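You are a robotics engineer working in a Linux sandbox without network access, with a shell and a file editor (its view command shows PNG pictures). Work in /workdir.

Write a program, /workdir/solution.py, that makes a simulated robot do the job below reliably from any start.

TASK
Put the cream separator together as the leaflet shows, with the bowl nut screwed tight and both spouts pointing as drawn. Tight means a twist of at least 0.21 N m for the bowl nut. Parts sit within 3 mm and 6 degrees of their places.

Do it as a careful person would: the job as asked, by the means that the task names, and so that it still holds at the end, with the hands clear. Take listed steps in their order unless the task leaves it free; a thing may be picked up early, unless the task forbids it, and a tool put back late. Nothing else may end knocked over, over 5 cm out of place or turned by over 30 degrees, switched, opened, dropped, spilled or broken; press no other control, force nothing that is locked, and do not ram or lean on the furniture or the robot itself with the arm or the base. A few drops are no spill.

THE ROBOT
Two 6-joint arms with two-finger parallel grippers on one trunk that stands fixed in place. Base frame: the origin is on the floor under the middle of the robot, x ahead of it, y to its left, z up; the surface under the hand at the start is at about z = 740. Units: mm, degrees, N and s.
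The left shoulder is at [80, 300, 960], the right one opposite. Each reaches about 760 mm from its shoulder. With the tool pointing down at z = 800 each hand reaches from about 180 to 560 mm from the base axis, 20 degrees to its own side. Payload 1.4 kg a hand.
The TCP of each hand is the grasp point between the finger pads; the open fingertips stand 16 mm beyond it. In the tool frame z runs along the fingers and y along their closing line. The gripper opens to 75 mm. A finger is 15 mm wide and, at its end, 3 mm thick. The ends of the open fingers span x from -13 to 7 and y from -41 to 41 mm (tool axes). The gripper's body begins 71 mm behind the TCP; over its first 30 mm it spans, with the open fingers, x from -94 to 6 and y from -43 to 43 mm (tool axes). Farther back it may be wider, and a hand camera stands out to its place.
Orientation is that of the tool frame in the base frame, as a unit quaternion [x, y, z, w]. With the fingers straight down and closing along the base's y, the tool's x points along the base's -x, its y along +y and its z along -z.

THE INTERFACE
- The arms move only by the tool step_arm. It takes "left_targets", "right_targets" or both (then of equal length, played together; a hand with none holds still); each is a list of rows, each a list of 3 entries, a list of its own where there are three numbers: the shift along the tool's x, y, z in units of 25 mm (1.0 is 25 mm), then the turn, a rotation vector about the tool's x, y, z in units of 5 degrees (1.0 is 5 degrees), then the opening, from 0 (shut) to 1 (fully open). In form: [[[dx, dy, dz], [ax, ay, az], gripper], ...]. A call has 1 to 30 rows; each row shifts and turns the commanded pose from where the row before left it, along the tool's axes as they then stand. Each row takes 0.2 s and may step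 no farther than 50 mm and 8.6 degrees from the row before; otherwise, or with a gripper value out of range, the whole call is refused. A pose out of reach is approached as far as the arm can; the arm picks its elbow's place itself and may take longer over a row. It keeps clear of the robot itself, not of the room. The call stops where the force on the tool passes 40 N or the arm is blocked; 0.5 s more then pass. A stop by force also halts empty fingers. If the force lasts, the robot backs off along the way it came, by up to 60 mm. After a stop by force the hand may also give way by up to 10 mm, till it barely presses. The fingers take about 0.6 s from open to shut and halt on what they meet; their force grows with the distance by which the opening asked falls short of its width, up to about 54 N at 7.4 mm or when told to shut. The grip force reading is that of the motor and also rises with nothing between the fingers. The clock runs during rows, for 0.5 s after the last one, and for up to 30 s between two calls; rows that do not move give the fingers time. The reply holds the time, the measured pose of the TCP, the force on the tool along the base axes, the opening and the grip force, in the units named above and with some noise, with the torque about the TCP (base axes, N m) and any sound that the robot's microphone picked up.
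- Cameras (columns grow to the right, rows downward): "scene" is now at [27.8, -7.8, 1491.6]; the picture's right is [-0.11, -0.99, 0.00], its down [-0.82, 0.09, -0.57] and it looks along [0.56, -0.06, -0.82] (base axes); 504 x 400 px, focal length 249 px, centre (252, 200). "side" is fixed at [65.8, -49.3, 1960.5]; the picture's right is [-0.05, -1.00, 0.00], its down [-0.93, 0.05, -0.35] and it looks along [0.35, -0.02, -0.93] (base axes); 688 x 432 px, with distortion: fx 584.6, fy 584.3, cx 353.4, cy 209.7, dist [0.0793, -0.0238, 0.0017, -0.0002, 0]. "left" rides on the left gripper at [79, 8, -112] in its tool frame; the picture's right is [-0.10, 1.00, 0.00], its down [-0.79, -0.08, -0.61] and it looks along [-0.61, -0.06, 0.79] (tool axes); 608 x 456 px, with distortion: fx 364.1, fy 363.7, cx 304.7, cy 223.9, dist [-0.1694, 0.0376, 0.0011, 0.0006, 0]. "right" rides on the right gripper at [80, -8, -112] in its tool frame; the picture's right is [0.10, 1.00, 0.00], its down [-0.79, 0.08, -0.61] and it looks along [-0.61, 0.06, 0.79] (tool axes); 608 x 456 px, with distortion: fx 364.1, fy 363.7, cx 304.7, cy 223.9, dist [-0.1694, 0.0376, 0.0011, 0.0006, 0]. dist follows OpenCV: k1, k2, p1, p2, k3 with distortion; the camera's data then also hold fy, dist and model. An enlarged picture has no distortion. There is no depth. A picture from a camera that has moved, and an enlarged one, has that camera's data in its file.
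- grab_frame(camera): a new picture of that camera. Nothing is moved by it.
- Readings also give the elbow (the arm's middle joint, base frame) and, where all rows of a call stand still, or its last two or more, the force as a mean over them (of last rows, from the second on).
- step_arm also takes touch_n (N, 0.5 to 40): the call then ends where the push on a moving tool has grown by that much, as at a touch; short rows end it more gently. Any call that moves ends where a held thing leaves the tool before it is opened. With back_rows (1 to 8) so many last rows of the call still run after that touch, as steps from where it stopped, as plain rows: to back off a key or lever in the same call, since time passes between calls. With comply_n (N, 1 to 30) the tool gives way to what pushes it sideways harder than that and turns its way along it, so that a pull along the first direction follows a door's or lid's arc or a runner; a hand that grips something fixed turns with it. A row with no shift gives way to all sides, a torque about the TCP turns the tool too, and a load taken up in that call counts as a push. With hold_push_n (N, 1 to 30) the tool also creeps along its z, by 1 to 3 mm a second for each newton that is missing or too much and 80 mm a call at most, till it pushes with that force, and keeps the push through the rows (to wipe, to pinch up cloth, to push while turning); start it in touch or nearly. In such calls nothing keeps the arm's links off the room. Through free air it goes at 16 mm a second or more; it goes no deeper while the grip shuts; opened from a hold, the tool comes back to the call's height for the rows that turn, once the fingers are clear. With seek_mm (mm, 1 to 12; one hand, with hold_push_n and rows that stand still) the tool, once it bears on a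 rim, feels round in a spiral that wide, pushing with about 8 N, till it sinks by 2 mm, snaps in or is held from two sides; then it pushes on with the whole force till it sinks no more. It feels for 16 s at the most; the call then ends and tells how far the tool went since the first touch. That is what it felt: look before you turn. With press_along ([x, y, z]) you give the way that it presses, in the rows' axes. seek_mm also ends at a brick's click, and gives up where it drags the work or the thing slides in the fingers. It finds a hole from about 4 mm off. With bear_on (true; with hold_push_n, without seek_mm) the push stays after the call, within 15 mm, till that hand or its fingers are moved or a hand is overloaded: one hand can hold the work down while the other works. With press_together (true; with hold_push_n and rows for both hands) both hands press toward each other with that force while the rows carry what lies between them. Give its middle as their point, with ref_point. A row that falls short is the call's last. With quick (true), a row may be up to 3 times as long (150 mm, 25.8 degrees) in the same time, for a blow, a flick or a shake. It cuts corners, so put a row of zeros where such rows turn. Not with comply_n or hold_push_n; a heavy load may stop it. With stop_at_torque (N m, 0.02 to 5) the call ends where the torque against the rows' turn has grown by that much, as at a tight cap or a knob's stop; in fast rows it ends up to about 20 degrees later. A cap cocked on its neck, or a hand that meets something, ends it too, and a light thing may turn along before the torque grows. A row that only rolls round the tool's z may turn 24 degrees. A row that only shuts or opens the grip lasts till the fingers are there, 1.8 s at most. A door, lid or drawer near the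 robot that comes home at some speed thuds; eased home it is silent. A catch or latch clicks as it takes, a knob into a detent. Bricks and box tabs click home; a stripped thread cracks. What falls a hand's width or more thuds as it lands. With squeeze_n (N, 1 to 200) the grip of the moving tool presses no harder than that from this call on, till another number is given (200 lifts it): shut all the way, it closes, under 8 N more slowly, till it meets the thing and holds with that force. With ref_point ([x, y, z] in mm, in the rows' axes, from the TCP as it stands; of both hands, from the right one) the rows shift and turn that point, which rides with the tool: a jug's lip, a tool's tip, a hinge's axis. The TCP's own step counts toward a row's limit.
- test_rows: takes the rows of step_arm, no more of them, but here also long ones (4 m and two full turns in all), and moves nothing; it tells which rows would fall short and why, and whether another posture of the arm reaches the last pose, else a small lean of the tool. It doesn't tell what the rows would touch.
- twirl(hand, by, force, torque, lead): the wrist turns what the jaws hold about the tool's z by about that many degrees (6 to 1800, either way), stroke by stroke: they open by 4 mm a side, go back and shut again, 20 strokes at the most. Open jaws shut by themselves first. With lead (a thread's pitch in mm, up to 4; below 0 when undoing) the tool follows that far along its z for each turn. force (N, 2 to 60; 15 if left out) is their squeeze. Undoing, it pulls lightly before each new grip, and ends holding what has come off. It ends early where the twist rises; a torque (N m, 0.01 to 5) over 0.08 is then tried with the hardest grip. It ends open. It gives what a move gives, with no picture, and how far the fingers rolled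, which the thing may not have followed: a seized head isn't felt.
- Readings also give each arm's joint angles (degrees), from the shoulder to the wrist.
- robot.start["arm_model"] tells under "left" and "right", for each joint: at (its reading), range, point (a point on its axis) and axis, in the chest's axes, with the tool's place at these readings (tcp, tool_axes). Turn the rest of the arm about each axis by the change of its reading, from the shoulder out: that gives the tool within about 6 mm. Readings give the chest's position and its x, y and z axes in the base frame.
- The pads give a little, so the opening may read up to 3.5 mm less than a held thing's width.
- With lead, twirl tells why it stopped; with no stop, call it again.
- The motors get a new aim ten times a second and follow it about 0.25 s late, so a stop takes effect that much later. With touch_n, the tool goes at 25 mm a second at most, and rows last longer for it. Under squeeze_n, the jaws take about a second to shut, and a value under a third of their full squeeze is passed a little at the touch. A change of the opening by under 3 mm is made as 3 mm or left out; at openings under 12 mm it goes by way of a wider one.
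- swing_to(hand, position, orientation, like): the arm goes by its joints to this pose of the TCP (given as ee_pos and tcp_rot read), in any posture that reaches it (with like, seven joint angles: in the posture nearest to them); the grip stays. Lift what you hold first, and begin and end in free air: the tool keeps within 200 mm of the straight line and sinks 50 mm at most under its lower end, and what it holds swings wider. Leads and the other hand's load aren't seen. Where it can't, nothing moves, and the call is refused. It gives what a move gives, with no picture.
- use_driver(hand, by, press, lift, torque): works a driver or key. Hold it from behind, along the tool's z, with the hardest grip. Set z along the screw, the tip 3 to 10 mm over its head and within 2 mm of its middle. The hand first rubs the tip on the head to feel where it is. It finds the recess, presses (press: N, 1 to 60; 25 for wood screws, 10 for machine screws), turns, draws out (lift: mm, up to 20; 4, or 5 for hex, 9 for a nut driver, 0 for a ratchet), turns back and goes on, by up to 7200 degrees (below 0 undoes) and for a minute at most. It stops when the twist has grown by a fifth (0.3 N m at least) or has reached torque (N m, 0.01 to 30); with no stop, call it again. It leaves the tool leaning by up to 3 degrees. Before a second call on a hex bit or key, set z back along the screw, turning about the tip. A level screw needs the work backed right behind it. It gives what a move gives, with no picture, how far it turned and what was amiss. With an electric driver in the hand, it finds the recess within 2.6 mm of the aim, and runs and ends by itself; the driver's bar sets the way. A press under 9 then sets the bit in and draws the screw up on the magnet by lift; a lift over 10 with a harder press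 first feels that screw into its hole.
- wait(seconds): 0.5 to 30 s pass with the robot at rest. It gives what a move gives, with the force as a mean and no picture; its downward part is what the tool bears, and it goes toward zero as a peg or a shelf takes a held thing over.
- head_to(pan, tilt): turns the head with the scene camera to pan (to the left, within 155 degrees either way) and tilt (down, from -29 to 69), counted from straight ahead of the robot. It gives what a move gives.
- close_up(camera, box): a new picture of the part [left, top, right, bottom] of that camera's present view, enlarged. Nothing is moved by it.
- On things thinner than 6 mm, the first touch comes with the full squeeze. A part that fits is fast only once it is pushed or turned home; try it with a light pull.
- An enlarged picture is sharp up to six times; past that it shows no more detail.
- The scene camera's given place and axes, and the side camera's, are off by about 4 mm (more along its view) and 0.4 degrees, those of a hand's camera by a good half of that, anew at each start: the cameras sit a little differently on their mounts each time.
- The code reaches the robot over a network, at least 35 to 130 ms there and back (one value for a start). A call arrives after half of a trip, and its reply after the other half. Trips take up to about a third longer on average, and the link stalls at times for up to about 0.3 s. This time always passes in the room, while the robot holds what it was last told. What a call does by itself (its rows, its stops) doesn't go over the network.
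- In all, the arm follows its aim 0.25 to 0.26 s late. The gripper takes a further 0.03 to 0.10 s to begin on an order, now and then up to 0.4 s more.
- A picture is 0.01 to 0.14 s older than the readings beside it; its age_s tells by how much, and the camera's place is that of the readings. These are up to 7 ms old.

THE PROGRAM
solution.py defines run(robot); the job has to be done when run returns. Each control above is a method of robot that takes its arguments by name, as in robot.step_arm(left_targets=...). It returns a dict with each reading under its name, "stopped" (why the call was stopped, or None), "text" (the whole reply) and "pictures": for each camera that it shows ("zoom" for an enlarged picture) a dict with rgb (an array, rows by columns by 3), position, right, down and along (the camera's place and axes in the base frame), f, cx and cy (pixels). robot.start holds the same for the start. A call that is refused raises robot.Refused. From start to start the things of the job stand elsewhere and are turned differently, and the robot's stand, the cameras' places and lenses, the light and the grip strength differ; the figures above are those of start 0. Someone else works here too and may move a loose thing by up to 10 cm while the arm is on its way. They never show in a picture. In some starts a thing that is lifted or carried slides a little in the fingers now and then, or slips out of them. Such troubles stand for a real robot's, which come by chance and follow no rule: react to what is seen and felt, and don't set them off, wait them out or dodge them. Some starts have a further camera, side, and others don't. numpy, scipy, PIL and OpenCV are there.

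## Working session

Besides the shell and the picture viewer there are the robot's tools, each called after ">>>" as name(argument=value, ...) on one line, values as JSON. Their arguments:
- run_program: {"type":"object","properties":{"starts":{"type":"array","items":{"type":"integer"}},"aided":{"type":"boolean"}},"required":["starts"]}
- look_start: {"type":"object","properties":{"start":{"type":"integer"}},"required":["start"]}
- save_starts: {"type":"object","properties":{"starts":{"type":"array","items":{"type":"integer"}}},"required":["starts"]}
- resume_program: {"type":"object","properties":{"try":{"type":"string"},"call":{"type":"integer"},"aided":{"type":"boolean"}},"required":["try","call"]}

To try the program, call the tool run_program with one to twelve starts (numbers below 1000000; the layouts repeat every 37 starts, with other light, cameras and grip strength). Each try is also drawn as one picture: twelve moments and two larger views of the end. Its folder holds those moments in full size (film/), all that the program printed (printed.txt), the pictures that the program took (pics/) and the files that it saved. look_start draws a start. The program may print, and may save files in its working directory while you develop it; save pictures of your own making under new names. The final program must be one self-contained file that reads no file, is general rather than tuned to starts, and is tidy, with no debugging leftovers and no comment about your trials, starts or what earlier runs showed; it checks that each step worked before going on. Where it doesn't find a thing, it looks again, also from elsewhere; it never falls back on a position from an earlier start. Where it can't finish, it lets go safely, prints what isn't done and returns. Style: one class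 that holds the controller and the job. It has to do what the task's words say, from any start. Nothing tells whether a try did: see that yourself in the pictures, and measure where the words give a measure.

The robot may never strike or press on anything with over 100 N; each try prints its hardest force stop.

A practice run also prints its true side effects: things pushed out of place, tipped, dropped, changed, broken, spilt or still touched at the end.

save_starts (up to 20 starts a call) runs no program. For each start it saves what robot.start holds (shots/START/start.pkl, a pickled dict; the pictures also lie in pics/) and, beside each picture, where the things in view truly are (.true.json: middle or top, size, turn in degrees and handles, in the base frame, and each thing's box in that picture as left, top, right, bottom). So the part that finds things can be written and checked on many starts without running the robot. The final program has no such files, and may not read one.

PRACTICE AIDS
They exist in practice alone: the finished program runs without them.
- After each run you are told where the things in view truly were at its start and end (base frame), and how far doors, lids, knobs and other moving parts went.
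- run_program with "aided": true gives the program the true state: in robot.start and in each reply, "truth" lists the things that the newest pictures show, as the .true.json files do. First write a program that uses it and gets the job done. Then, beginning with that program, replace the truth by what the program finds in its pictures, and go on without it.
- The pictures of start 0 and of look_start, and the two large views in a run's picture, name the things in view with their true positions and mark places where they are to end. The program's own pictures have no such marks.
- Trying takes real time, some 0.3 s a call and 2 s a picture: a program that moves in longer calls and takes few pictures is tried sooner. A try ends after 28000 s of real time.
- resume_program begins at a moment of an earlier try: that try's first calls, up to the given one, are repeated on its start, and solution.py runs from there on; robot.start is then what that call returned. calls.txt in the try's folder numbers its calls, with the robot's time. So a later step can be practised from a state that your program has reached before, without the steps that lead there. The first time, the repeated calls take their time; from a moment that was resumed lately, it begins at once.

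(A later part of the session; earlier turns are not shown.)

```bash
cd /workdir; cat src/e_see.py src/f_find.py
```

```text
Trouble = RuntimeError


class Assembler:
    """The controller of both arms and the job."""

    def __init__(self, robot):
        cv2.setNumThreads(1)
        self.robot = robot
        self.reply = robot.start
        self.lenses = dict(robot.start["pictures"])
        self.wood, self.cache = {}, Record(view=None)
        self.things, self.stack = [], []
        self.fixtures = [body("stand", np.eye(4))] + [body("shoulder", pose(SHOULDER[hand])) for hand in HANDS]
        self.base = None
        self.tried = []
        self.scene_error = unknown([0.4] * 3 + [4, 4, 8])
        self.arms = {}
        for hand in HANDS:
            angles = read_joints(self.reply, hand)
            self.arms[hand] = Record(
                angles=angles, command=angles.copy(), play=np.zeros(6), lash=np.zeros(6), opening=SPAN,
                zero=unknown([0.7, 0.7, 0.7, 3.5, 3.5, 3.5]), sag=unknown([0, 0.01, 0.01, 0.08, 0.2, 0.1]),
                root=unknown([0.6, 1.2, 0.1, 14, 10, 8]), mount=unknown([0.25] * 3 + [2, 2, 4]), slack=self.fresh_slack(),
                grip=[body(kind, np.eye(4), np.zeros(6), hand) for kind in ("finger+", "finger-", "palm")])

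    # -------------------------------------------------------------- frames
    # Each comes with its terms: the unknowns it depends on, and their world twists.

    @staticmethod
    def fresh_slack():
        """The part of the joints' errors that changes from one posture to the next."""
        return unknown([0.08, 0.05, 0.07, 0.12, 0.15, 0.08])

    def posture(self, hand):
        arm = self.arms[hand]
        return Record(angles=arm.angles + BACKLASH * arm.lash, load=gravity(chain(hand, arm.angles)),
                      slack=arm.slack, opening=self.reply[hand + "_opening"])

    def root(self, hand):
        return pose(SHOULDER[hand]) @ nudge(self.arms[hand].root.value) @ pose(-SHOULDER[hand])

    def tool_frame(self, hand, posture):
        arm = self.arms[hand]
        angles = posture.angles + arm.zero.value + (FLEX + arm.sag.value) * posture.load + posture.slack.value
        frames = self.root(hand) @ chain(hand, angles)
        twists = joint_twists(frames)
        return frames[-1], [(arm.zero, twists), (arm.sag, twists * posture.load), (posture.slack, twists),
                            (arm.root, local_twists(pose(SHOULDER[hand])))]

    def tool(self, hand):
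        return self.tool_frame(hand, self.posture(hand))[0]

    def mount(self, hand):
        return MOUNT[hand] @ nudge(self.arms[hand].mount.value)

    def camera_frame(self, view):
        """The camera's pose, the terms of its mount and those of the arm that carries it."""
        if view.camera == "scene":
            left, _, right = np.linalg.svd(np.c_[view.lens["right"], view.lens["down"], view.lens["along"]])
            camera = pose(view.lens["position"], left @ right) @ nudge(self.scene_error.value)
            return camera, [(self.scene_error, local_twists(camera))], []
        tool, terms = self.tool_frame(view.camera, view.posture)
        camera = tool @ self.mount(view.camera)
        return camera, [(self.arms[view.camera].mount, local_twists(camera))], terms

    def seen_from(self, view, camera, thing):
        """A thing's pose in the frame of a camera."""
        if thing.hand is None:
            return inv(camera) @ placed(thing)
        slide = {"finger+": 0.5, "finger-": -0.5}.get(thing.kind, 0) * view.posture.opening
        return inv(self.mount(thing.hand)) @ pose((0, slide, 0)) @ placed(thing)

    # -------------------------------------------------------------- looking

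    def view_of(self, camera, lens):
        posture = self.posture(camera) if camera in HANDS else None
        return Record(camera=camera, lens=lens, posture=posture, wood=self.wood.get(camera), marks=[])

    def filtered(self, view, *recipe):
        """A function of a view's picture; the latest results are kept."""
        if view is not self.cache.view or len(self.cache.fields) > 4:
            self.cache = Record(view=view, fields={})
        if recipe not in self.cache.fields:
            self.cache.fields[recipe] = recipe[0](view.lens["rgb"], *recipe[1:])
        return self.cache.fields[recipe]

    def wide_view(self, camera):
        """A whole picture; the table's wood in it is the reference for colours."""
        self.lenses[camera] = self.robot.grab_frame(camera=camera)["pictures"][camera]
        view = self.view_of(camera, self.lenses[camera])
        eye = self.camera_frame(view)[0]
        table = apply(inv(eye), grid(range(300, 700, 16), range(-500, 500, 16), [TABLE]))
        table = table[self.visible(view, eye, table)]
        if len(table) > 60 or view.wood is None:
            pixels = project(view.lens, table) if len(table) else grid(range(0, 400, 9), range(0, 150, 9))
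            view.wood = self.wood[camera] = tuple(np.median(sample(tones(view.lens["rgb"], 12), pixels[None])[0], axis=0))
        return view

    def close_view(self, camera, centre, radius):
        """An enlarged picture of a ball in space."""
        lens = self.lenses[camera]
        eye = self.camera_frame(self.view_of(camera, lens))[0]
        point = apply(inv(eye), centre)
        size = np.array(lens["rgb"].shape[1::-1])
        half = size * np.clip(radius * lens["f"] / max(point[2], 1) / size[1], 1 / 11, 0.48)
        middle = np.clip(project(lens, point), half, size - half)
        reply = self.robot.close_up(camera=camera, box=np.r_[middle - half, middle + half].round().astype(int).tolist())
        return self.view_of(camera, reply["pictures"]["zoom"])

    def table_view(self):
        """One sharp picture of the whole table, joined from enlarged pictures of the scene camera."""
        wide = self.wide_view("scene")
        lens, size = wide.lens, np.array(wide.lens["rgb"].shape[1::-1])
        corners = project(lens, apply(inv(self.camera_frame(wide)[0]), box((170, 800), (-680, 680), (TABLE, TABLE + 60))))
        low, high = np.maximum(corners.min(0), 0).astype(int), np.minimum(corners.max(0), size).astype(int)
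        gain = 900 / lens["f"]
        joined = dict(lens, f=900.0, fy=900.0, dist=None, cx=float((lens["cx"] - low[0]) * gain), cy=float((lens["cy"] - low[1]) * gain))
        joined["rgb"] = np.zeros((*((high - low) * gain).astype(int)[::-1], 3), np.uint8)
        counts = np.ceil((high - low) * gain / size).astype(int)
        tile = (high - low) / counts
        for index in grid(*map(range, counts)):
            edges = np.r_[np.maximum(low + index * tile - 3, 0), np.minimum(low + (index + 1) * tile + 3, size)]
            zoom = self.robot.close_up(camera="scene", box=edges.astype(int).tolist())["pictures"]["zoom"]
            scale = joined["f"] / zoom["f"]
            shift = [joined[c] - 0.5 - scale * (zoom[c] - 0.5) for c in ("cx", "cy")]
            cv2.warpAffine(zoom["rgb"], np.c_[scale * np.eye(2), shift], joined["rgb"].shape[1::-1], joined["rgb"],
                           cv2.INTER_LINEAR, cv2.BORDER_TRANSPARENT)
        return self.view_of("scene", joined)

    def visible(self, view, camera, points, thing=None, alone=False):
        """Which points, given in the camera's frame, can be seen; alone, only the thing itself hides any."""
        shown = in_picture(view.lens, points) | alone
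        blockers = self.things + (self.arms[view.camera].grip if view.camera in HANDS else [])
        blockers = [other for other in without(blockers, thing) if other.hand in (None, view.camera) and not alone]
        if thing is not None and not thing.kind.startswith("finger"):
            blockers.append(thing)
        for other in blockers[::-1]:
            back = inv(self.seen_from(view, camera, other))
            shown[shown] = ~hides(other.form, back[:3, 3], apply(back, points[shown]))
        return shown

    def edges_of(self, view, camera, thing, count, alone=False):
        """About so many points on a thing's edges, less the hidden ones."""
        relative = self.seen_from(view, camera, thing)
        middle = apply(relative, thing.form.middle)
        scale = view.lens["f"] / max(middle[2], 40)
        if not in_picture(view.lens, middle, -(thing.form.bound + 80 * alone) * scale):
            return None
        length = 2 * np.pi * np.delete(thing.form.profile[:, 0], thing.form.smooth).sum()
        points, tangents, normals = outline(thing.form, inv(relative)[:3, 3], max(length / count, 5 / scale))
        shown = self.visible(view, camera, apply(relative, points + 0.15 * normals), thing, alone)
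        return Record(thing=thing, points=points[shown], tangents=tangents[shown], scale=scale) if shown.sum() >= 8 else None

    # -------------------------------------------------------------- fitting

    def match(self, view, things, reach):
        """Note the picture's edges within a reach (mm) of the things' edges."""
        camera = self.camera_frame(view)[0]
        view.marks = [mark for mark in (self.edges_of(view, camera, thing, 450) for thing in things) if mark]
        for mark in view.marks:
            mark.pixels, mark.normals = across(view.lens, self.seen_from(view, camera, mark.thing), mark.points, mark.tangents)
            span = int(max(2, reach * mark.scale))
            mark.offsets, mark.strengths = find_edges(self.filtered(view, tones), mark.pixels, mark.normals, span)

    def refine(self, views, free, width):
        """One robust least-squares step of the free unknowns; edges count within about a width (mm)."""
        ends = np.cumsum([len(block.value) for block in free])
        columns = {id(block): np.arange(end - len(block.value), end) for block, end in zip(free, ends)}
        matrix = np.diag(np.concatenate([block.spread**-2.0 for block in free]))
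        pull = -matrix @ np.concatenate([block.value for block in free])
        for view in views:
            camera, mount_terms, arm_terms = self.camera_frame(view)
            for mark in view.marks:
                relative = self.seen_from(view, camera, mark.thing)
                points = apply(relative, mark.points)
                moved = ((project(view.lens, points + 0.01 * np.eye(4, 3)[:, None]) - mark.pixels) * mark.normals).sum(2)
                slope = (moved[:3] - moved[3]).T @ camera[:3, :3].T / 0.01
                misses, sigma = mark.offsets - moved[3, :, None], max(0.5, width * mark.scale)
                trust = mark.strengths / (mark.strengths + 0.12) / (1 + (misses / sigma) ** 2) ** 2
                miss = misses[np.arange(len(misses)), trust.argmax(1)]
                mark.hits = ((abs(misses) < max(1, 0.4 * mark.scale)) & (mark.strengths > 0)).any(1)
                weight = trust.max(1) / (0.5**2 + (0.1 * mark.scale) ** 2) * min(1, 40 / len(miss))
                terms = [(block, -twists) for block, twists in mount_terms + ([] if mark.thing.hand else arm_terms)]
                terms.append((mark.thing.change, local_twists(camera @ relative @ inv(mark.thing.offset))))
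                terms = [term for term in terms if id(term[0]) in columns]
                if terms:
                    index = np.concatenate([columns[id(block)] for block, _ in terms])
                    rows = np.c_[np.cross(apply(camera, points), slope), slope] @ np.hstack([twists for _, twists in terms])
                    growth = slope @ (camera[:3, :3] @ points.mean(0)) * EDGE_BIAS / mark.thing.form.bound
                    weighted = rows * weight[:, None]
                    weighted -= np.outer(weight * growth, growth @ weighted) / (1 + weight @ growth**2)
                    matrix[np.ix_(index, index)] += rows.T @ weighted
                    pull[index] += miss @ weighted
        change = np.linalg.solve(matrix, pull)
        for block in free:
            block.value = block.value + change[columns[id(block)]]

    def fit(self, views, things, free, reach=4.0, earlier=()):
        """Fit unknowns to the things' edges in the views. Returns the share of edge points that were met."""
        for span, widths in ((reach, reach * np.array([0.7, 0.5, 0.35, 0.25])), (2, (1, 0.7, 0.5, 0.4, 0.3, 0.3))):
            for view in views:
                self.match(view, [thing for thing in things if thing.hand in (None, view.camera)], span)
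            for width in widths:
                self.refine([*views, *earlier], free, width)
        return self.agreement(views, things)

    @staticmethod
    def agreement(views, things):
        hits = [mark.hits for view in views for mark in view.marks if any(mark.thing is thing for thing in things)]
        return np.concatenate(hits).sum() / (sum(map(len, hits)) + 4) if hits else 0.0

    def likeness(self, view, thing, shifts=np.zeros((1, 3)), step=1.0):
        """How well the picture shows a thing at each shift from its pose, for shifts a step apart."""
        camera, alone = self.camera_frame(view)[0], abs(shifts).max() > 30
        relative, mark = self.seen_from(view, camera, thing), self.edges_of(view, camera, thing, 200, alone)
        if mark is None:
            return np.zeros(len(shifts))
        shifts = np.float32(shifts @ camera[:3, :3])[:, None]
        score = np.ones(len(shifts))
        if thing.form.colour:
            skin = apply(relative, surface(thing.form, 90))
            skin = np.float32(skin[self.visible(view, camera, skin, thing, alone)])
            if len(skin) < 4:
                return np.zeros(len(shifts))
            field = self.filtered(view, colour_field, thing.form.colour, view.wood)
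            score = sample(field, project(view.lens, skin + shifts)).mean(1)
            score = np.sqrt(score) * (score > 0.2)
        likely = np.flatnonzero(score)
        nx, ny = across(view.lens, relative, mark.points, mark.tangents)[1].T
        wanted = np.float32(np.c_[nx * nx - ny * ny, 2 * nx * ny]).ravel() / (len(nx) + 4)
        points = np.float32(apply(relative, mark.points))
        for start in range(0, len(likely), 400):
            field, some = self.filtered(view, edge_field, max(1, round(0.55 * step * mark.scale))), likely[start:start + 400]
            score[some] *= sample(field, project(view.lens, points + shifts[some])).reshape(len(some), -1) @ wanted
        return score

    # -------------------------------------------------------------- finding

    def sightings(self, view, kind, cells, reach=60):
        """Upright things of a kind within a reach of the given spots, as (likeness, thing), the best first."""
        step = 2.5 + SHAPES[kind].radius / 40
        shifts = grid(steps(reach, step), steps(reach, step), [0])
        scores = np.concatenate([self.likeness(view, body(kind, pose(cell)), shifts, step) for cell in cells])
        spots = np.concatenate([cell + shifts for cell in cells])
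        for other in self.things:
            if other.kind in PARTS + ("base",) and not other.hand:
                scores[norm((spots - spot(other))[:, :2], axis=1) < other.form.radius + SHAPES[kind].radius - 8] = 0
        found = []
        while len(found) < PARTS.count(kind) + 3 and scores.max() > 0.06:
            thing = body(kind, pose(spots[scores.argmax()]), (0, 0, 8 * (kind in POINTED), 15, 15, 0))
            scores[norm(spots - spot(thing), axis=1) < 12] = 0
            if kind in POINTED:
                self.find_heading(view, thing)
            self.fit([view], [thing], [thing.change])
            found.append((self.likeness(view, thing)[0], thing))
        return sorted(found, key=lambda entry: -entry[0])

    def find_heading(self, view, thing):
        anchors = [pose(spot(thing), angle * UP) for angle in steps(POINTED[thing.kind], 2)]
        thing.anchor = max(anchors, key=lambda anchor: self.likeness(view, body(thing.kind, anchor), step=3)[0])

    def cells(self, kind):
        """Spots that cover the table around the base, at the height where a kind of part is kept."""
        return apply(placed(self.base), grid(range(-180, 301, 120), range(-480, 481, 120), [PERCH.get(kind, 0)]))

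    def missing(self):
        return [kind for kind in SEARCH_ORDER if sum(thing.kind == kind for thing in self.things) < PARTS.count(kind)]

    def find_parts(self, view):
        for kind in self.missing():
            for score, thing in self.sightings(view, kind, self.cells(kind)):
                if score > 0.27 and kind in self.missing() and all(norm(spot(other) - spot(thing)) > 20 for other in self.loose()):
                    self.things.append(thing)

    def loose(self):
        return [thing for thing in without(self.things, *self.stack) if thing.kind in PARTS and not thing.hand]

    def find_holders(self, view):
        """The rack under the discs and the rest under the ring."""
        spots = {kind: np.array([spot(thing) * (1, 1, 0) + TABLE * UP for thing in self.loose() if thing.kind == kind])
                 for kind in ("plug", "disc", "ring")}
        if len(spots["plug"]) and len(spots["disc"]):
            racks = [pose(spots["plug"][0], angle * UP) for angle in steps(90, 0.5)]
            rack = min(racks, key=lambda rack: norm(apply(rack, PEGS) - spots["disc"][:, None], axis=2).min(1).clip(0, 10).sum())
            self.things.append(body("rack", rack))
        for centre in spots["ring"]:
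            rest = body("rest", pose(centre), (0, 0, 8, 2, 2, 0))
            self.find_heading(view, rest)
            self.things.append(rest)

    def survey(self):
        """Find the base and the parts, and calibrate the cameras and arms on them."""
        for hand in HANDS:
            self.park(hand)
        for pan in (0, 15, -15):
            self.robot.head_to(pan=pan, tilt=58)
            view = self.table_view()
            found = self.sightings(view, "base", grid(range(300, 700, 120), range(-360, 361, 120), [TABLE]))
            if found and found[0][0] > 0.2:
                break
        else:
            raise Trouble("the base is not to be seen")
        self.base = found[0][1]
        self.things, self.stack = [self.base], [self.base]
        self.find_parts(view)
        self.calibrate(view)
        self.find_holders(view)

    # -------------------------------------------------------------- calibrating

    def lookouts(self, hand, targets, count):
        """Postures, as unlike as can be, from which the hand's camera sees the targets; the first sees the first one."""
        options = []
        for target, turn, roll, tilt, distance in product(targets, (0, -50, 50), (0, -35, 35), (20, 35, 5), (190, 140)):
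            tool = slanted(target, bearing(target - SHOULDER[hand]) + turn, tilt) @ pose(turn=roll * UP)
            tool = tool @ pose((0.4 * distance - 35, 0, -distance))
            angles = self.solve(hand, tool)
            if angles is not None and room(angles) > 2 and angles[2] < 55 and tool[2, 3] > TABLE + 150:
                options.append(angles)
        options = np.array(options)[self.clearance(hand, options, SPAN) >= 40]
        chosen = [options[0]]
        while len(chosen) < count:
            chosen.append(options[norm((options[:, None] - chosen) / (2, 1, 1, 1, 1, 2), axis=2).min(1).argmax()])
        return chosen[:1] + sorted(chosen[1:], key=lambda angles: -abs(angles[0] - PARK[hand][0]))

    def register(self, view, things, free, reach, earlier=()):
        """Bring a view roughly into line by seeking each thing up to a reach from where it should appear."""
        camera, step, marks = self.camera_frame(view)[0], min(3, reach / 9), []
        shifts = grid(steps(reach, step), steps(reach, step), [0]) @ camera[:3, :3].T
        for thing in things:
            if reach < 40 and self.edges_of(view, camera, thing, 40) is None:
                continue
            scores, anchor = self.likeness(view, thing, shifts, 1.3 * step), thing.anchor
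            if scores.max() > 0.1:
                axes = self.tool(thing.hand)[:3, :3] if thing.hand else np.eye(3)
                thing.anchor = pose(shifts[scores.argmax()] @ axes) @ anchor
                self.match(view, [thing], step)
                marks, thing.anchor = marks + view.marks, anchor
        view.marks = marks
        for width in np.geomspace(reach, 0.7 * step, 8):
            self.refine([view, *earlier], free, width)

    def calibrate(self, table_view):
        """Fit the errors of the joints and the cameras, together with the places of the things."""
        views, free = [table_view], [self.scene_error] + [thing.change for thing in self.things]
        self.fit(views, self.things, free, 2)
        for hand, arm in self.arms.items():
            own, errors = [], [arm.zero, arm.sag, arm.root, arm.mount]
            for angles in self.lookouts(hand, [spot(thing) + thing.form.height / 2 * UP for thing in self.things], 11):
                self.travel(hand, angles)
                view = self.wide_view(hand)
                errors.append(arm.slack)
                if not own:
                    self.register(view, [self.base], errors[:1], 100)
                self.register(view, self.things, errors, 36, own)
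                self.fit([view], self.things + arm.grip[:2], errors, 4, own)
                own.append(view)
            self.park(hand)
            views, free = views + own, free + errors
        for reach in (3, 1.5):
            self.fit(views, self.things + [part for arm in self.arms.values() for part in arm.grip[:2]], free, reach)
```

```bash
cd /workdir; cat src/g_move.py src/h_plan.py
```

```text
    # -------------------------------------------------------------- moving

    def solve(self, hand, tool):
        """The joint readings at which the tool truly has a pose; None beyond the arm's range."""
        arm = self.arms[hand]
        angles = inverse(hand, inv(self.root(hand)) @ tool)
        if angles is None:
            return None
        angles = angles - arm.zero.value - arm.slack.value
        angles = angles - (FLEX + arm.sag.value) * gravity(chain(hand, angles))
        return angles if room(angles) > -4 else None

    def clearance(self, hand, path, opening, load=None, ignore=()):
        """For each posture, the least gap between the hand with its load and all else, up to 40 mm."""
        frames = self.root(hand) @ np.array([chain(hand, angles + self.arms[hand].zero.value) for angles in path])
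        balls = hand_balls(hand, opening)
        if load is not None:
            skin = apply(placed(load), np.vstack([surface(load.form, 120), *load.form.blocks]))
            balls = np.r_[balls, np.c_[skin, np.zeros(len(skin))]]
        points = np.concatenate([np.array([apply(tool, balls[:, :3]) for tool in frames[:, -1]]), frames[:, 3:4, :3, 3]], 1)
        radii = np.tile(np.r_[balls[:, 3], 45], (len(path), 1))
        gaps = np.minimum(np.where(radii > 5, points[..., 2] - radii - TABLE, 40), 40)
        for thing in without(self.things + self.fixtures, *ignore):
            if not thing.hand:
                local = apply(inv(placed(thing)), points)
                near = norm(local - thing.form.middle, axis=2) < thing.form.bound + radii + gaps
                if near.any():
                    gaps[near] = np.minimum(gaps[near], distance(thing.form, local[near]) - radii[near])
        return gaps.min(1)

    def rows(self, hand, path):
        """The rows that lead the command through joint postures, none of them too long."""
        rows, last = [], forward(hand, self.arms[hand].command)
        for tool in (forward(hand, angles) for angles in path):
            count = int(max(norm((tool - last)[:3, 3]) / 48, norm(rotvec(inv(last) @ tool)) / 8.4)) + 1
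            for between in [blend(last, tool, (i + 1) / count) for i in range(count)]:
                step, last = inv(last) @ between, between
                rows.append([(step[:3, 3] / 25).tolist(), (rotvec(step) / 5).tolist(), self.arms[hand].opening / SPAN])
        return rows

    def send(self, hand, path, **options):
        """Command joint postures in turn. A stop on the way is a trouble."""
        arm = self.arms[hand]
        rows, before, start = self.rows(hand, path), arm.command, arm.angles
        for first in range(0, len(rows), 30):
            self.reply = self.robot.step_arm(**{hand + "_targets": rows[first:first + 30]}, **options)
            if self.reply["stopped"]:
                break
        arm.angles, arm.command = read_joints(self.reply, hand), np.array(path[-1])
        self.track_friction(arm, np.diff([before, *path], axis=0), arm.angles - start)
        if self.reply["stopped"]:
            arm.command, arm.play = arm.angles.copy(), np.zeros(6)
            if "left the tool" in self.reply["stopped"]:
                self.forget(self.held(hand))
            raise Trouble(self.reply["stopped"])

    @staticmethod
    def track_friction(arm, commanded, moved):
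        """Note how far the command leads each joint within its friction, and on which side its gears bear."""
        moves = []
        for step in commanded:
            play = np.clip(arm.play + step, -STICTION, STICTION)
            moves.append(step - play + arm.play)
            arm.play = play
        moves[0] = moves[0] + moved - sum(moves)
        for move in moves:
            arm.lash = np.clip(arm.lash + move / 0.2, -1, 1)
        arm.play = np.where(abs(moves[-1]) > 0.12, np.sign(moves[-1]) * STICTION, arm.play)

    def follow(self, hand, path, **options):
        """Move the joints by as much as a path does, taking up their friction where they reverse."""
        arm = self.arms[hand]
        origin, play, commands = arm.command - arm.play - path[0], arm.play, []
        for last, angles in zip(path, path[1:]):
            play = np.clip(play + 8 * STICTION * (angles - last), -STICTION, STICTION)
            commands.append(origin + angles + play)
        self.send(hand, commands, **options)

    def trace(self, hand, tools, **options):
        path = [self.solve(hand, tool) for tool in tools]
        if any(angles is None for angles in path):
            raise Trouble("a pose is out of reach")
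        self.follow(hand, path, **options)

    def line(self, hand, goal, step=8.0, **options):
        """Move the tool straight to a pose."""
        start = self.tool(hand)
        count = int(max(norm((goal - start)[:3, 3]) / step, norm(rotvec(goal @ inv(start))) / 5)) + 1
        self.trace(hand, [blend(start, goal, share) for share in np.linspace(0, 1, count + 1)], **options)

    def settle(self, hand, goal, point, tolerance=0.7, tries=10):
        """Edge a point of the tool up to its goal, each time with the few joints that help most."""
        arm, weights = self.arms[hand], np.array([1.5, 1.5, 1, 1, 1, 0.7])
        masks, spent = grid(*[(0, 1)] * 6), np.zeros(3)
        for _ in range(tries):
            tool = self.tool(hand)
            error = np.r_[rotvec(goal @ inv(tool)), apply(goal, point) - apply(tool, point)]
            if norm(error[3:5]) < tolerance and abs(error[5]) < 1.5 * tolerance and norm(error[:3]) < max(1, tolerance):
                return
            frames = chain(hand, arm.angles)
            slope = jacobian(frames, apply(frames[-1], point))
            slopes = slope * weights[:, None] * masks[:, None]
            moves = np.linalg.solve(slopes.mT @ slopes + 0.15 * np.eye(6), (slopes.mT @ (error * weights))[..., None])
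            costs = (((slopes @ moves)[..., 0] - error * weights) ** 2).sum(1)
            moves = moves[..., 0]
            move = 0.8 * moves[np.argmin(costs + (0.15 * moves**2 + 0.04 * masks + 0.08 * (moves * arm.play < 0)).sum(1))]
            self.send(hand, [arm.command + move + (move != 0) * (np.sign(move) * STICTION - arm.play)])
            spent += slope[3:] @ move - apply(self.tool(hand), point) + apply(tool, point)
            if norm(spent) > 16:
                raise Trouble("the hand is held back")

    def travel(self, hand, goal):
        """Go to a posture by the joints, rising as far as it takes to stay clear of everything."""
        if goal is None:
            raise Trouble("a pose is out of reach")
        arm, routes = self.arms[hand], []
        for stiffness, height in product((9, 0.5), (0, 880, 930, 980, 1030, 1080, 1130, 1180)):
            path = paced(hand, [arm.angles, *(lifted(hand, end, height, stiffness) for end in (arm.angles, goal)), goal])
            gaps = self.clearance(hand, path, max(arm.opening, self.reply[hand + "_opening"]), self.held(hand))
            routes.append((len(path) + ((40 - gaps) ** 3).sum() / 300, len(routes), path))
            if gaps.min() > 35:
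                break
        self.follow(hand, min(routes)[2])
        arm.slack = self.fresh_slack()
        if self.held(hand) is None:
            arm.command = arm.angles + np.clip(arm.command - arm.angles, -STICTION - 0.3, STICTION + 0.3)

    def park(self, hand):
        if abs(self.arms[hand].angles - PARK[hand]).max() > 6:
            self.travel(hand, PARK[hand])

    def held(self, hand):
        return next((thing for thing in self.things if thing.hand == hand), None)

    def forget(self, thing):
        self.things, self.stack = without(self.things, thing), without(self.stack, thing)

    def work_fingers(self, hand, opening, force=200):
        """Open or shut the fingers and wait until they stand still."""
        arm = self.arms[hand]
        arm.opening = float(opening)
        for _ in range(5):
            before = self.reply[hand + "_opening"]
            self.send(hand, [arm.command], squeeze_n=force)
            if min(abs(self.reply[hand + "_opening"] - np.array([before, opening]))) < 0.7:
                break
        return self.reply[hand + "_opening"]

    # -------------------------------------------------------------- planning

    def seat(self, kind, height=None):
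        """Where the foot of the next part of a kind belongs, or a point at another height on that axis."""
        below = sum(thing.kind == kind for thing in self.stack)
        return spot(self.base) + (height or HANDLING[kind].seat + 3 * below) * UP

    def effort(self, hand, tools):
        """How awkward the poses are for the arm, and its postures there."""
        path = []
        for tool in tools:
            path.append(self.solve(hand, tool))
            if path[-1] is None or room(path[-1]) < 0 or path[-1][2] > 60 or spare_reach(path[-1]) < 2:
                return np.inf, path
        return max((angles[5] / 70) ** 2 + 2 * np.exp(-room(angles) / 5) + 4 * np.exp(-spare_reach(angles) / 15) for angles in path), path

    def crowding(self, path, hand, thing, least):
        """How tight the hand's room is at these postures, with its fingers open round a part."""
        opening = HANDLING[thing.kind].opening
        gap = self.clearance(hand, path, opening, ignore=[thing]).min()
        if gap < least or thing.kind in POINTED and self.clearance(hand, path, opening).min() < least - 4:
            return np.inf
        return 5 * np.exp((least - gap) / 6)

    def grasps(self, thing, feet, fitting, cramped):
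        """The grasps that reach a part where it stands and at two further feet, with their costs so far."""
        kind, way = thing.kind, HANDLING[thing.kind]
        aimed = fitting and way.heading is not None
        turn = aimed and bearing(placed(self.base)[:, 0]) + way.heading - bearing(placed(thing)[:, 0])
        tilts = range(way.tilts[0] if fitting else -15, way.tilts[1] + 1, 5)
        for hand, tilt, side in product(HANDS, tilts, (1, -1) if way.wall else (0,)):
            takes, puts = [], []
            for heading in range(-180, 180, 5 if cramped else 10):
                high, low = (grasp(kind, foot, heading + turn, tilt, side) for foot in feet)
                twisted = [swung(low, feet[1], -TWISTS[kind])] if fitting and kind in TWISTS else []
                puts.append((heading, *self.effort(hand, [high, *twisted, *approach(kind, low)])))
                takes.append((heading, *self.effort(hand, approach(kind, grasp(kind, spot(thing), heading, tilt, side), cramped))))
            for take, put in product(*([entry for entry in entries if entry[1] < np.inf] for entries in (takes, puts))):
                amiss = aimed and abs(wrap(put[0] - take[0]))
                stale = sum((old.hand, old.side) == (hand, side) and abs(old.heading - take[0]) < 25 for old in self.tried)
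                yield Record(cost=take[1] + put[1] + ((tilt - 20) / 20) ** 2 + 5 * (amiss > 0) + amiss / 30 + 1.5 * stale,
                             hand=hand, tilt=tilt, side=side, heading=take[0], turn=turn + put[0] - take[0], paths=(take[2], put[2]))

    def best_grasp(self, thing, foot=None):
        """The best way to take a part to its seat, or else to a foot where it can be gripped anew."""
        way, fitting = HANDLING[thing.kind], foot is None
        feet = [self.seat(thing.kind, way.stops[0] + 10), self.seat(thing.kind) + way.drop * UP] if fitting else [foot + 40 * UP, foot]
        for cramped in (False, True):
            best, tight = Record(cost=np.inf), {}
            for option in sorted(self.grasps(thing, feet, fitting, cramped), key=lambda option: option.cost):
                if option.cost > best.cost - 0.5:
                    break
                for path, least in zip(option.paths, (1.5 if cramped else 3, -4 if fitting else 3)):
                    if id(path) not in tight:
                        tight[id(path)] = self.crowding(path, option.hand, thing, least)
                    option.cost += tight[id(path)]
                best = min(best, option, key=lambda option: option.cost)
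            if best.cost < np.inf:
                best.place = pose(feet[1], (bearing(placed(thing)[:, 0]) + best.turn) * UP)
                best.fitting, best.cramped = fitting, cramped
                return best
        return None

    def free_spots(self, thing):
        """Empty pegs for a disc and bare table for other parts, the handiest first."""
        if thing.kind in ("disc", "neck"):
            spots = [foot for rack in self.things if rack.kind == "rack" for foot in apply(placed(rack), PEGS + PERCH["disc"] * UP)]
            others, margin = self.loose(), 5
        else:
            spots = apply(placed(self.base), grid(range(-140, 141, 40), range(-400, 401, 40), [0]))
            others, margin = without(self.things, thing), 50
        spots = [foot for foot in spots if all(
            distance(other.form, apply(inv(placed(other)), [foot + 10 * UP])) > thing.form.radius + margin for other in others)]
        return sorted(spots, key=lambda foot: norm(abs(foot[:2]) - (440, 230)) + 0.3 * norm(foot - spot(thing)))

    def plan(self, thing):
        plan = self.best_grasp(thing)
        for foot in [] if plan else self.free_spots(thing)[:5]:
            known = thing.anchor
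            thing.anchor = pose(foot - spot(thing)) @ known
            onward, thing.anchor = self.best_grasp(thing), known
            plan = onward and self.best_grasp(thing, foot)
            if plan:
                break
        if not plan:
            raise Trouble("there is no way to grip it")
        return plan
```

```bash
cd /workdir; cat src/j_job.py; cat dev/dbg.py dev/r2.py dev/mk.sh
```

```text
    # -------------------------------------------------------------- measuring near by

    def where(self, thing):
        return self.tool(thing.hand) @ placed(thing) if thing.hand else placed(thing)

    def near_view(self, hand, thing, margin):
        return self.close_view(hand, apply(self.where(thing), thing.form.middle), thing.form.bound + margin)

    def confirm(self, view, thing):
        if self.likeness(view, thing)[0] < 0.1:
            self.forget(thing)
            raise Trouble("it is not where it was expected")

    def on_axis(self, thing):
        foot = self.where(thing)[:3, 3] - spot(self.base)
        return norm(foot[:2]) < 12 and foot[2] > 95

    def measure_loose(self, hand, thing):
        view = self.near_view(hand, thing, 30)
        shifts = grid(steps(24, 2), steps(24, 2), [0])
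        shift = shifts[self.likeness(view, thing, shifts, 2.5).argmax()]
        set_down(thing, pose(shift) @ placed(thing), (0, 0, 3 * (thing.kind in POINTED), 3, 3, 0.5))
        self.fit([view], [thing], [thing.change, self.arms[hand].slack], 3)
        self.confirm(view, thing)
        if norm(shift) > 9:
            raise Trouble("it has been moved")

    def measure_held(self, thing):
        """Find a part between the fingers, where it may have slid down and swung."""
        view, axes = self.near_view(thing.hand, thing, 16), self.tool(thing.hand)[:3, :3]
        known, down = thing.anchor @ nudge(thing.change.value), unit(axes[2] * (-1, 0, -1))
        self.fit([view], [thing], [thing.change], 3)
        score, steady = self.likeness(view, thing)[0], (thing.anchor, thing.change)
        slides, finds = grid(np.arange(-9, min(thing.form.height, 24) - 2, 1.5), steps(6, 1.5)), []
        shifts, thing.change = slides @ [down, np.cross(down, (0, 1, 0))], unknown(thing.change.spread)
        for swing in steps(35, 5):
            thing.anchor = known @ pose(turn=(0, swing, 0))
            scores = self.likeness(view, thing, shifts @ axes.T, 1.5) - abs(slides) @ (0.002, 0.012)
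            finds.append((scores.max(), swing, pose(shifts[scores.argmax()]) @ thing.anchor))
        thing.anchor = max(finds)[2]
        self.fit([view], [thing], [thing.change], 3)
        if self.likeness(view, thing)[0] < 1.2 * score + 0.03:
            thing.anchor, thing.change = steady
        self.confirm(view, thing)

    def measure_stack(self, hand):
        """Correct the arm's reading of its pose by the sight of what is assembled."""
        top = max(spot(thing)[2] + thing.form.height for thing in self.stack)
        view = self.close_view(hand, np.r_[spot(self.base)[:2], top - 30], max(72, self.stack[-1].form.radius + 25))
        marks = [thing for thing in self.stack if thing.kind not in ("ring", "disc", "float") or thing is self.stack[-1]]
        self.register(view, marks, [self.arms[hand].slack], 8)
        self.fit([view], marks, [self.arms[hand].slack], 2)

    def measure_fitted(self, hand, thing):
        """Find a part along the stack's axis. Returns its offset from its seat."""
        self.measure_stack(hand)
        view, seat = self.near_view(hand, thing, 22), self.seat(thing.kind)
        turn, shifts, finds = bearing(placed(thing)[:, 0]) * UP, grid(steps(3, 1.5), steps(3, 1.5), range(-5, 5)), []
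        for height in np.arange(-10 * (thing.kind == "nut"), TABLE + HANDLING[thing.kind].stops[0] - seat[2], 10):
            set_down(thing, pose(seat + height * UP, turn))
            scores = self.likeness(view, thing, shifts, 1.5)
            finds.append((scores.max(), height, shifts[scores.argmax()]))
        _, height, shift = max(finds)
        set_down(thing, pose(seat + (height + shift[2]) * UP), (2, 2, 4 * (thing.kind in POINTED), 0.8, 0.8, 3))
        thing.change.value[3:5], thing.offset = shift[:2], pose(turn=turn)
        self.fit([view], [thing], [thing.change], 3)
        self.confirm(view, thing)
        return spot(thing) - seat

    # -------------------------------------------------------------- handling

    def pick(self, thing, plan):
        hand, way = plan.hand, HANDLING[thing.kind]

        def poses():
            return approach(thing.kind, grasp(thing.kind, spot(thing), plan.heading, plan.tilt, plan.side), plan.cramped)

        self.park(OTHER[hand])
        self.arms[hand].opening = way.opening
        self.travel(hand, self.solve(hand, poses()[0]))
        (self.measure_fitted if self.on_axis(thing) else self.measure_loose)(hand, thing)
        self.tried.append(plan)
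        for goal, step, tolerance in zip(poses()[1:], (10, 6), (1.3, 0.8)):
            self.line(hand, goal, step)
            self.settle(hand, goal, way.point, tolerance, 6)
        if not max(0.4, way.width - 5) < self.work_fingers(hand, 0, way.force) < way.width + 4:
            raise Trouble("the fingers missed it")
        relative = inv(self.tool(hand)) @ placed(thing)
        relative[1, 3] -= apply(relative, way.height * UP)[1] + plan.side * way.wall
        thing.anchor, thing.offset = pose(way.point), inv(pose(way.point)) @ relative
        thing.change, thing.hand = unknown((1.5, 4, 1.5, 2, 1, 2)), hand
        self.line(hand, raised(self.tool(hand), 28), 5)
        self.measure_held(thing)

    def carry(self, thing, place, step=8.0):
        """Move a held part straight to a pose."""
        start = self.where(thing)
        count = int(max(norm((place - start)[:3, 3]) / step, norm(rotvec(place @ inv(start))) / 5)) + 1
        self.trace(thing.hand, [blend(start, place, share) @ inv(placed(thing)) for share in np.linspace(0, 1, count + 1)])

    def align(self, thing, place):
        """Bring a held part to a pose over the stack, looking again until it is there."""
        for _ in range(3):
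            self.measure_held(thing)
            self.measure_stack(thing.hand)
            error = place @ inv(self.where(thing)), (place - self.where(thing))[:3, 3]
            if norm(error[1]) > 4:
                self.carry(thing, place, 5)
            self.settle(thing.hand, place @ inv(placed(thing)), apply(placed(thing), 5 * UP))
            if lean(error[0]) < 4 and norm(error[1][:2]) < 8:
                return

    def lower(self, thing, place):
        """Lower a held part until it is home, turning or circling it gently where it hangs."""
        arm, slack = self.arms[thing.hand], 1.5 + 0.5 * HANDLING[thing.kind].drop
        unloaded = arm.command - arm.angles - arm.play
        self.carry(thing, raised(place, -1.5), 4)
        for turn in range(9 if thing.kind == "bottom" else 5):
            start = self.where(thing)
            if (start - place)[2, 3] < slack:
                break
            if thing.kind == "bottom" and turn and (start - place)[2, 3] > 4.5:
                way = [swung(raised(start, -0.3 * k), start[:3, 3], -4 * k) for k in (1, 2)]
            else:
                radius = min(turn, 4) * (1.2 if thing.form.radius > 50 else 0.6)
                way = [pose(rot(60 * k * UP)[0] * radius * (k < 7) - 3 * UP) @ start for k in range(0 if turn else 7, 8)]
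            self.trace(thing.hand, [part @ inv(placed(thing)) for part in [start] + way])
        gap = (self.where(thing) - place)[2, 3]
        self.send(thing.hand, [arm.angles + unloaded + 0.5 * arm.play])
        return gap < slack + 1

    def let_go(self, thing):
        """Open the fingers and draw the hand back to where it sees the part."""
        hand = thing.hand
        set_down(thing, self.where(thing))
        self.work_fingers(hand, 14 if thing.kind == "ring" else HANDLING[thing.kind].opening)
        self.withdraw(hand, thing.kind)

    def withdraw(self, hand, kind):
        for goal in approach(kind, self.tool(hand))[1::-1]:
            if self.solve(hand, goal) is not None:
                self.line(hand, goal, 9)

    def put(self, thing, plan):
        """Take a held part to its seat, or to the spot where it is to be gripped anew."""
        hand = thing.hand
        stops = [TABLE + stop - plan.place[2, 3] for stop in HANDLING[thing.kind].stops] if plan.fitting else [28]
        stops = [raised(plan.place, height) for height in stops]
        if self.on_axis(thing) and plan.fitting:
            stops = stops[-1:] if self.where(thing)[2, 3] < stops[0][2, 3] - 10 else stops
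            self.carry(thing, stops[0])
        else:
            self.travel(hand, self.solve(hand, raised(stops[0], 10) @ inv(placed(thing))))
        if not plan.fitting:
            self.settle(hand, stops[0] @ inv(placed(thing)), spot(thing))
            self.lower(thing, plan.place)
            self.let_go(thing)
            set_down(thing, plan.place)
            return
        self.align(thing, stops[0])
        for attempt in range(3):
            if attempt or len(stops) > 1:
                self.carry(thing, stops[-1], 6)
                self.align(thing, stops[-1])
            if self.lower(thing, plan.place):
                break
        if thing.kind == "nut":
            self.screw_down(thing, plan.tilt)
        else:
            self.let_go(thing)
            self.accept(hand, thing)

    def accept(self, hand, thing):
        """Count a part as fitted if it is seen in its place."""
        offset, heading = self.measure_fitted(hand, thing), HANDLING[thing.kind].heading
        turn = bearing(placed(thing)[:, 0])
        aimed = heading is None or abs(wrap(turn - heading - bearing(placed(self.base)[:, 0]))) < 3.5
        if aimed and norm(offset[:2]) < 2.5 and abs(offset[2]) < 3 and lean(placed(thing)) < 4:
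            set_down(thing, pose(self.seat(thing.kind), turn * UP))
            self.stack.append(thing)

    # -------------------------------------------------------------- the nut

    def sweep_range(self, hand, tilt):
        """The headings, first to last, through which a hand can turn the nut without a break."""
        def feasible(heading):
            tools = [grasp("nut", self.seat("nut", height), heading, tilt, 0) for height in (172, 190)]
            return self.effort(hand, tools)[0] < np.inf

        middle, runs = bearing(spot(self.base) - SHOULDER[hand]), [[]]
        for heading in middle - steps(100, 5):
            runs = runs[:-1] + [runs[-1] + [heading]] if feasible(heading) else runs + [[]]
        return max(runs, key=len)

    def sweep(self, hand, end, sink=0.0):
        """Swing the hand about the stack's axis to a heading, sinking by so much for each degree."""
        start = self.tool(hand)
        angle = wrap(end - self.arms[hand].angles[0]) - wrap(bearing(start[:, 1]) - 90 - self.arms[hand].angles[0])
        turns = np.linspace(0, angle, int(abs(angle) / 7) + 2)
        self.trace(hand, [raised(swung(start, spot(self.base), turn), -sink * abs(turn)) for turn in turns])
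        return self.reply[hand + "_ft_torque"][2]

    def screw_down(self, nut, tilt):
        hand, way = nut.hand, HANDLING["nut"]
        self.sweep(hand, self.sweep_range(hand, tilt)[-2], PITCH / 360)
        set_down(nut, self.where(nut))
        self.work_fingers(hand, way.opening)
        tilt = max(range(10, 46, 5), key=lambda tilt: len(self.sweep_range(hand, tilt)) - tilt / 6)
        headings, twist = self.sweep_range(hand, tilt)[1:-1], 0
        for stroke in range(60):
            if stroke:
                self.sweep(hand, headings[0])
            else:
                self.line(hand, grasp("nut", spot(nut), np.mean(headings), tilt, 0))
                self.line(hand, grasp("nut", spot(nut), headings[0], tilt, 0))
            height = way.seat + self.measure_fitted(hand, nut)[2]
            self.settle(hand, grasp("nut", self.seat("nut", height), headings[0], tilt, 0), way.point, 1.1, 5)
            if twist > 0.18 and height < 176 and self.tighten(hand):
                self.withdraw(hand, "nut")
                self.stack.append(nut)
                return
            self.work_fingers(hand, 0, way.force)
            twist = self.sweep(hand, headings[-1], PITCH / 360)
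            self.work_fingers(hand, way.opening)
        raise Trouble("it does not come tight")

    def tighten(self, hand):
        """Turn the nut in small steps with a firm grip until it resists enough."""
        arm = self.arms[hand]
        self.work_fingers(hand, 0, 30)
        unloaded, twists = arm.command - arm.angles, [0, 0]
        while len(twists) < 25 and min(twists[-2:]) < 0.42:
            start = self.tool(hand)
            self.trace(hand, [start, swung(start, spot(self.base), -1.5)])
            twists.append(self.reply[hand + "_ft_torque"][2])
        self.send(hand, [arm.angles + unloaded])
        self.work_fingers(hand, HANDLING["nut"].opening)
        return min(twists[-2:]) >= 0.42

    # -------------------------------------------------------------- the job

    def search(self, kind):
        """Look for a part all over the table, first with the head, then with the hands."""
        for hand in HANDS:
            self.park(hand)
        self.find_parts(self.table_view())
        for hand in HANDS[::-1]:
            for angles in self.lookouts(hand, self.cells(kind), 8) if kind in self.missing() else ():
                if kind in self.missing():
                    self.travel(hand, angles)
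                    self.find_parts(self.wide_view(hand))
            self.park(hand)

    def recover(self, kind):
        """After a trouble, bring the hands into free air."""
        for hand, arm in self.arms.items():
            if abs(arm.angles - PARK[hand]).max() > 6:
                if not self.held(hand):
                    self.work_fingers(hand, HANDLING[kind].opening)
                self.follow(hand, paced(hand, [arm.angles, lifted(hand, arm.angles, forward(hand, arm.angles)[2, 3] + 20, 3)]))

    def install(self, kind):
        """Fit the next part of a kind, trying anew after each trouble."""
        count, self.tried, trouble, plan = len(self.stack), [], None, None
        for _ in range(8):
            try:
                if trouble:
                    trouble = None
                    self.recover(kind)
                thing = plan and self.held(plan.hand)
                if not thing:
                    if kind in self.missing():
                        self.search(kind)
                    found = [thing for thing in self.loose() if thing.kind == kind]
                    if not found:
                        raise Trouble("it is not to be found")
                    thing = max(found, key=lambda thing: (self.on_axis(thing), spot(thing)[0]))
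                    plan = self.plan(thing)
                    self.pick(thing, plan)
                self.put(thing, plan)
            except (Trouble, self.robot.Refused) as error:
                trouble = error
            if len(self.stack) > count:
                return
        raise Trouble(f"{kind}: {trouble or 'it does not sit in its place'}")

    def assemble(self):
        self.survey()
        for kind in PARTS:
            self.install(kind)
        for hand in HANDS:
            self.park(hand)


import pickle,time,traceback,glob,io,os,weakref
np.set_printoptions(precision=1,suppress=True,linewidth=200)
class Pic(np.ndarray):pass
class Prox:
    def __init__(s,r,n=0):s.r=r;s.n=n;s.start=r.start;s.Refused=r.Refused
    def __getattr__(s,k):
        def f(**a):
            try:o=getattr(s.r,k)(**a)
            finally:s.n+=1
            for c,l in o.get('pictures',{}).items():l['n']=s.n+1;l['cam']=c;l['truth']=o.get('truth')
            return o
        return f
class Pk(pickle.Pickler):
    def persistent_id(s,o):
        if isinstance(o,np.ndarray) and o.dtype==np.uint8 and o.ndim==3:return ('rgb',o.shape)
        if isinstance(o,Record) and hasattr(o,'hulls'):return ('form',[k for k in SHAPES if SHAPES[k] is o][0])
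class Up(pickle.Unpickler):
    def persistent_load(s,p):return np.broadcast_to(np.uint8(0),p[1]) if p[0]=='rgb' else SHAPES[p[1]]
def snaps(d):
    f=open(d+'/snap.pkl','rb');o=[]
    while True:
        try:o.append(pickle.load(f))
        except Exception:return o
def thaw(A,b):
    d=Up(io.BytesIO(b)).load();A.__dict__.update(d[0]);A.cache=Record(view=None);return d[1]
def fmt(x):
    if isinstance(x,Record):
        if hasattr(x,'kind'):return x.kind
        if hasattr(x,'tilt'):return '%s t%d s%d h%d turn%.0f c%.1f%s%s'%(x.hand[0],x.tilt,x.side,x.heading,x.turn,x.cost,' cr'*x.cramped,' relay'*(not x.fitting))
        if hasattr(x,'lens'):return 'pic%s'%x.lens.get('n')
    if isinstance(x,np.ndarray) and x.shape==(4,4):return str(x[:3,3])
    if isinstance(x,float):return '%.2f'%x
    return str(x)
class Dbg(Assembler):
    def __init__(s,robot,n=0):
        s.f=open('log.txt','w');s.sf=open('snap.pkl','wb');s.depth=0;super().__init__(Prox(robot,n))
    def log(s,*a):print('#%d %.0fs'%(s.robot.n,s.reply['time_s'])+' '*s.depth,*map(fmt,a),file=s.f,flush=True)
    def snap(s,tag,*extra):
        d={k:v for k,v in s.__dict__.items() if k not in('robot','f','sf','cache','depth')};b=io.BytesIO();Pk(b).dump((d,extra));pickle.dump((s.robot.n,tag,b.getvalue()),s.sf);s.sf.flush()
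    def rel(s,t):
        w=s.where(t);return '%s lean %s'%(w[:3,3]-spot(s.base),np.degrees(w[:2,2]))
    def ft(s,h):return 'F%s T%s o%.1f'%(np.array(s.reply[h+'_ft_force']),s.reply[h+'_ft_torque'],s.reply[h+'_opening'])
    def close_view(s,*a):
        v=super().close_view(*a);s.snap('view',v);return v
    def confirm(s,v,t):
        s.match(v,[t],1);s.refine([v],[unknown([1])],.3)
        s.log('  like',t,v,'%.2f agree %.2f'%(s.likeness(v,t)[0],s.agreement([v],[t])),t.change.value);s.snap('fit',Record(**dict(v.__dict__,marks=[])),t);return super().confirm(v,t)
    def measure_stack(s,h):
        a=s.tool(h);r=super().measure_stack(h);v=s.cache.view
        s.log('  stack',v,(s.tool(h)-a)[:3,3],'agree %.2f'%s.agreement([v],s.stack));s.snap('fit',Record(**dict(v.__dict__,marks=[])),None);return r
    def settle(s,h,g,p,*a,**k):
        n=s.robot.n
        try:return super().settle(h,g,p,*a,**k)
        finally:s.log('  settle',s.robot.n-n,apply(g,p)-apply(s.tool(h),p),rotvec(g@inv(s.tool(h))))
    def trace(s,h,tools,**k):
        try:return super().trace(h,tools,**k)
        finally:
            if s.inside in('lower','tighten'):s.log('  at',s.rel(s.held(h)) if s.held(h) else '%.1f'%bearing(s.tool(h)[:,1]),s.ft(h))
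    inside=None
    def send(s,h,path,**k):
        a=s.arms[h];b=(a.command,a.angles,a.play)
        try:return super().send(h,path,**k)
        finally:
            pickle.dump((s.robot.n,s.inside,h,*b,np.array(path),a.angles,s.reply[h+'_ft_force'],s.reply[h+'_ft_torque'],s.reply[h+'_opening'],bool(s.held(h))),open('send.pkl','ab'))
            x=[l for l in s.reply['text'].split('\n') if not l.startswith(('time_s','left','right','chest','head','stopped'))]
            if x:s.log('TEXT',x)
def spy(name):
    def f(s,*a,**k):
        if name=='install':s.snap('install',*a)
        quiet=name in('work_fingers','sweep','plan','measure_fitted')
        if not quiet:s.log(name,*a)
        s.depth+=1;o=s.inside;s.inside=name;r='EXC'
        try:r=getattr(Assembler,name)(s,*a,**k);return r
        except Exception as e:
            if not hasattr(e,'seen'):e.seen=1;s.log('!!',name,repr(e)[:200])
            raise
        finally:
            s.depth-=1;s.inside=o
            if quiet:s.log(name,*a,'->',r,*([s.ft(a[0])] if name=='sweep' else []))
            elif r is not None and not isinstance(r,str):s.log(name,'->',r)
    setattr(Dbg,name,f)
for n in 'install pick put align lower let_go accept screw_down tighten search recover work_fingers sweep plan measure_fitted'.split():
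    if hasattr(Assembler,n):spy(n)
def resume(robot,d,n):
    A=Dbg(robot,n);thaw(A,[b for m,t,b in snaps('/workdir/runs/'+d) if m==n][-1]);return A
def run(robot):
    A=resume(robot,*RES) if RES else Dbg(robot)
    try:
        if not RES:A.survey();A.log('missing',A.missing(),spot(A.base),bearing(placed(A.base)[:,0]))
        for k in PARTS[len(A.stack)-1:UPTO]:A.install(k)
        for h in HANDS:A.park(h)
    except Exception:A.log(traceback.format_exc())
    A.snap('end');print('fitted',len(A.stack)-1)
cd /workdir/dev; (cat ../src/[a-z]_*.py dbg.py; echo "RES=None;UPTO=99"; echo "$2"; cat $1) > ../solution.py; python -m pyflakes ../solution.py 2>/dev/null | head
```

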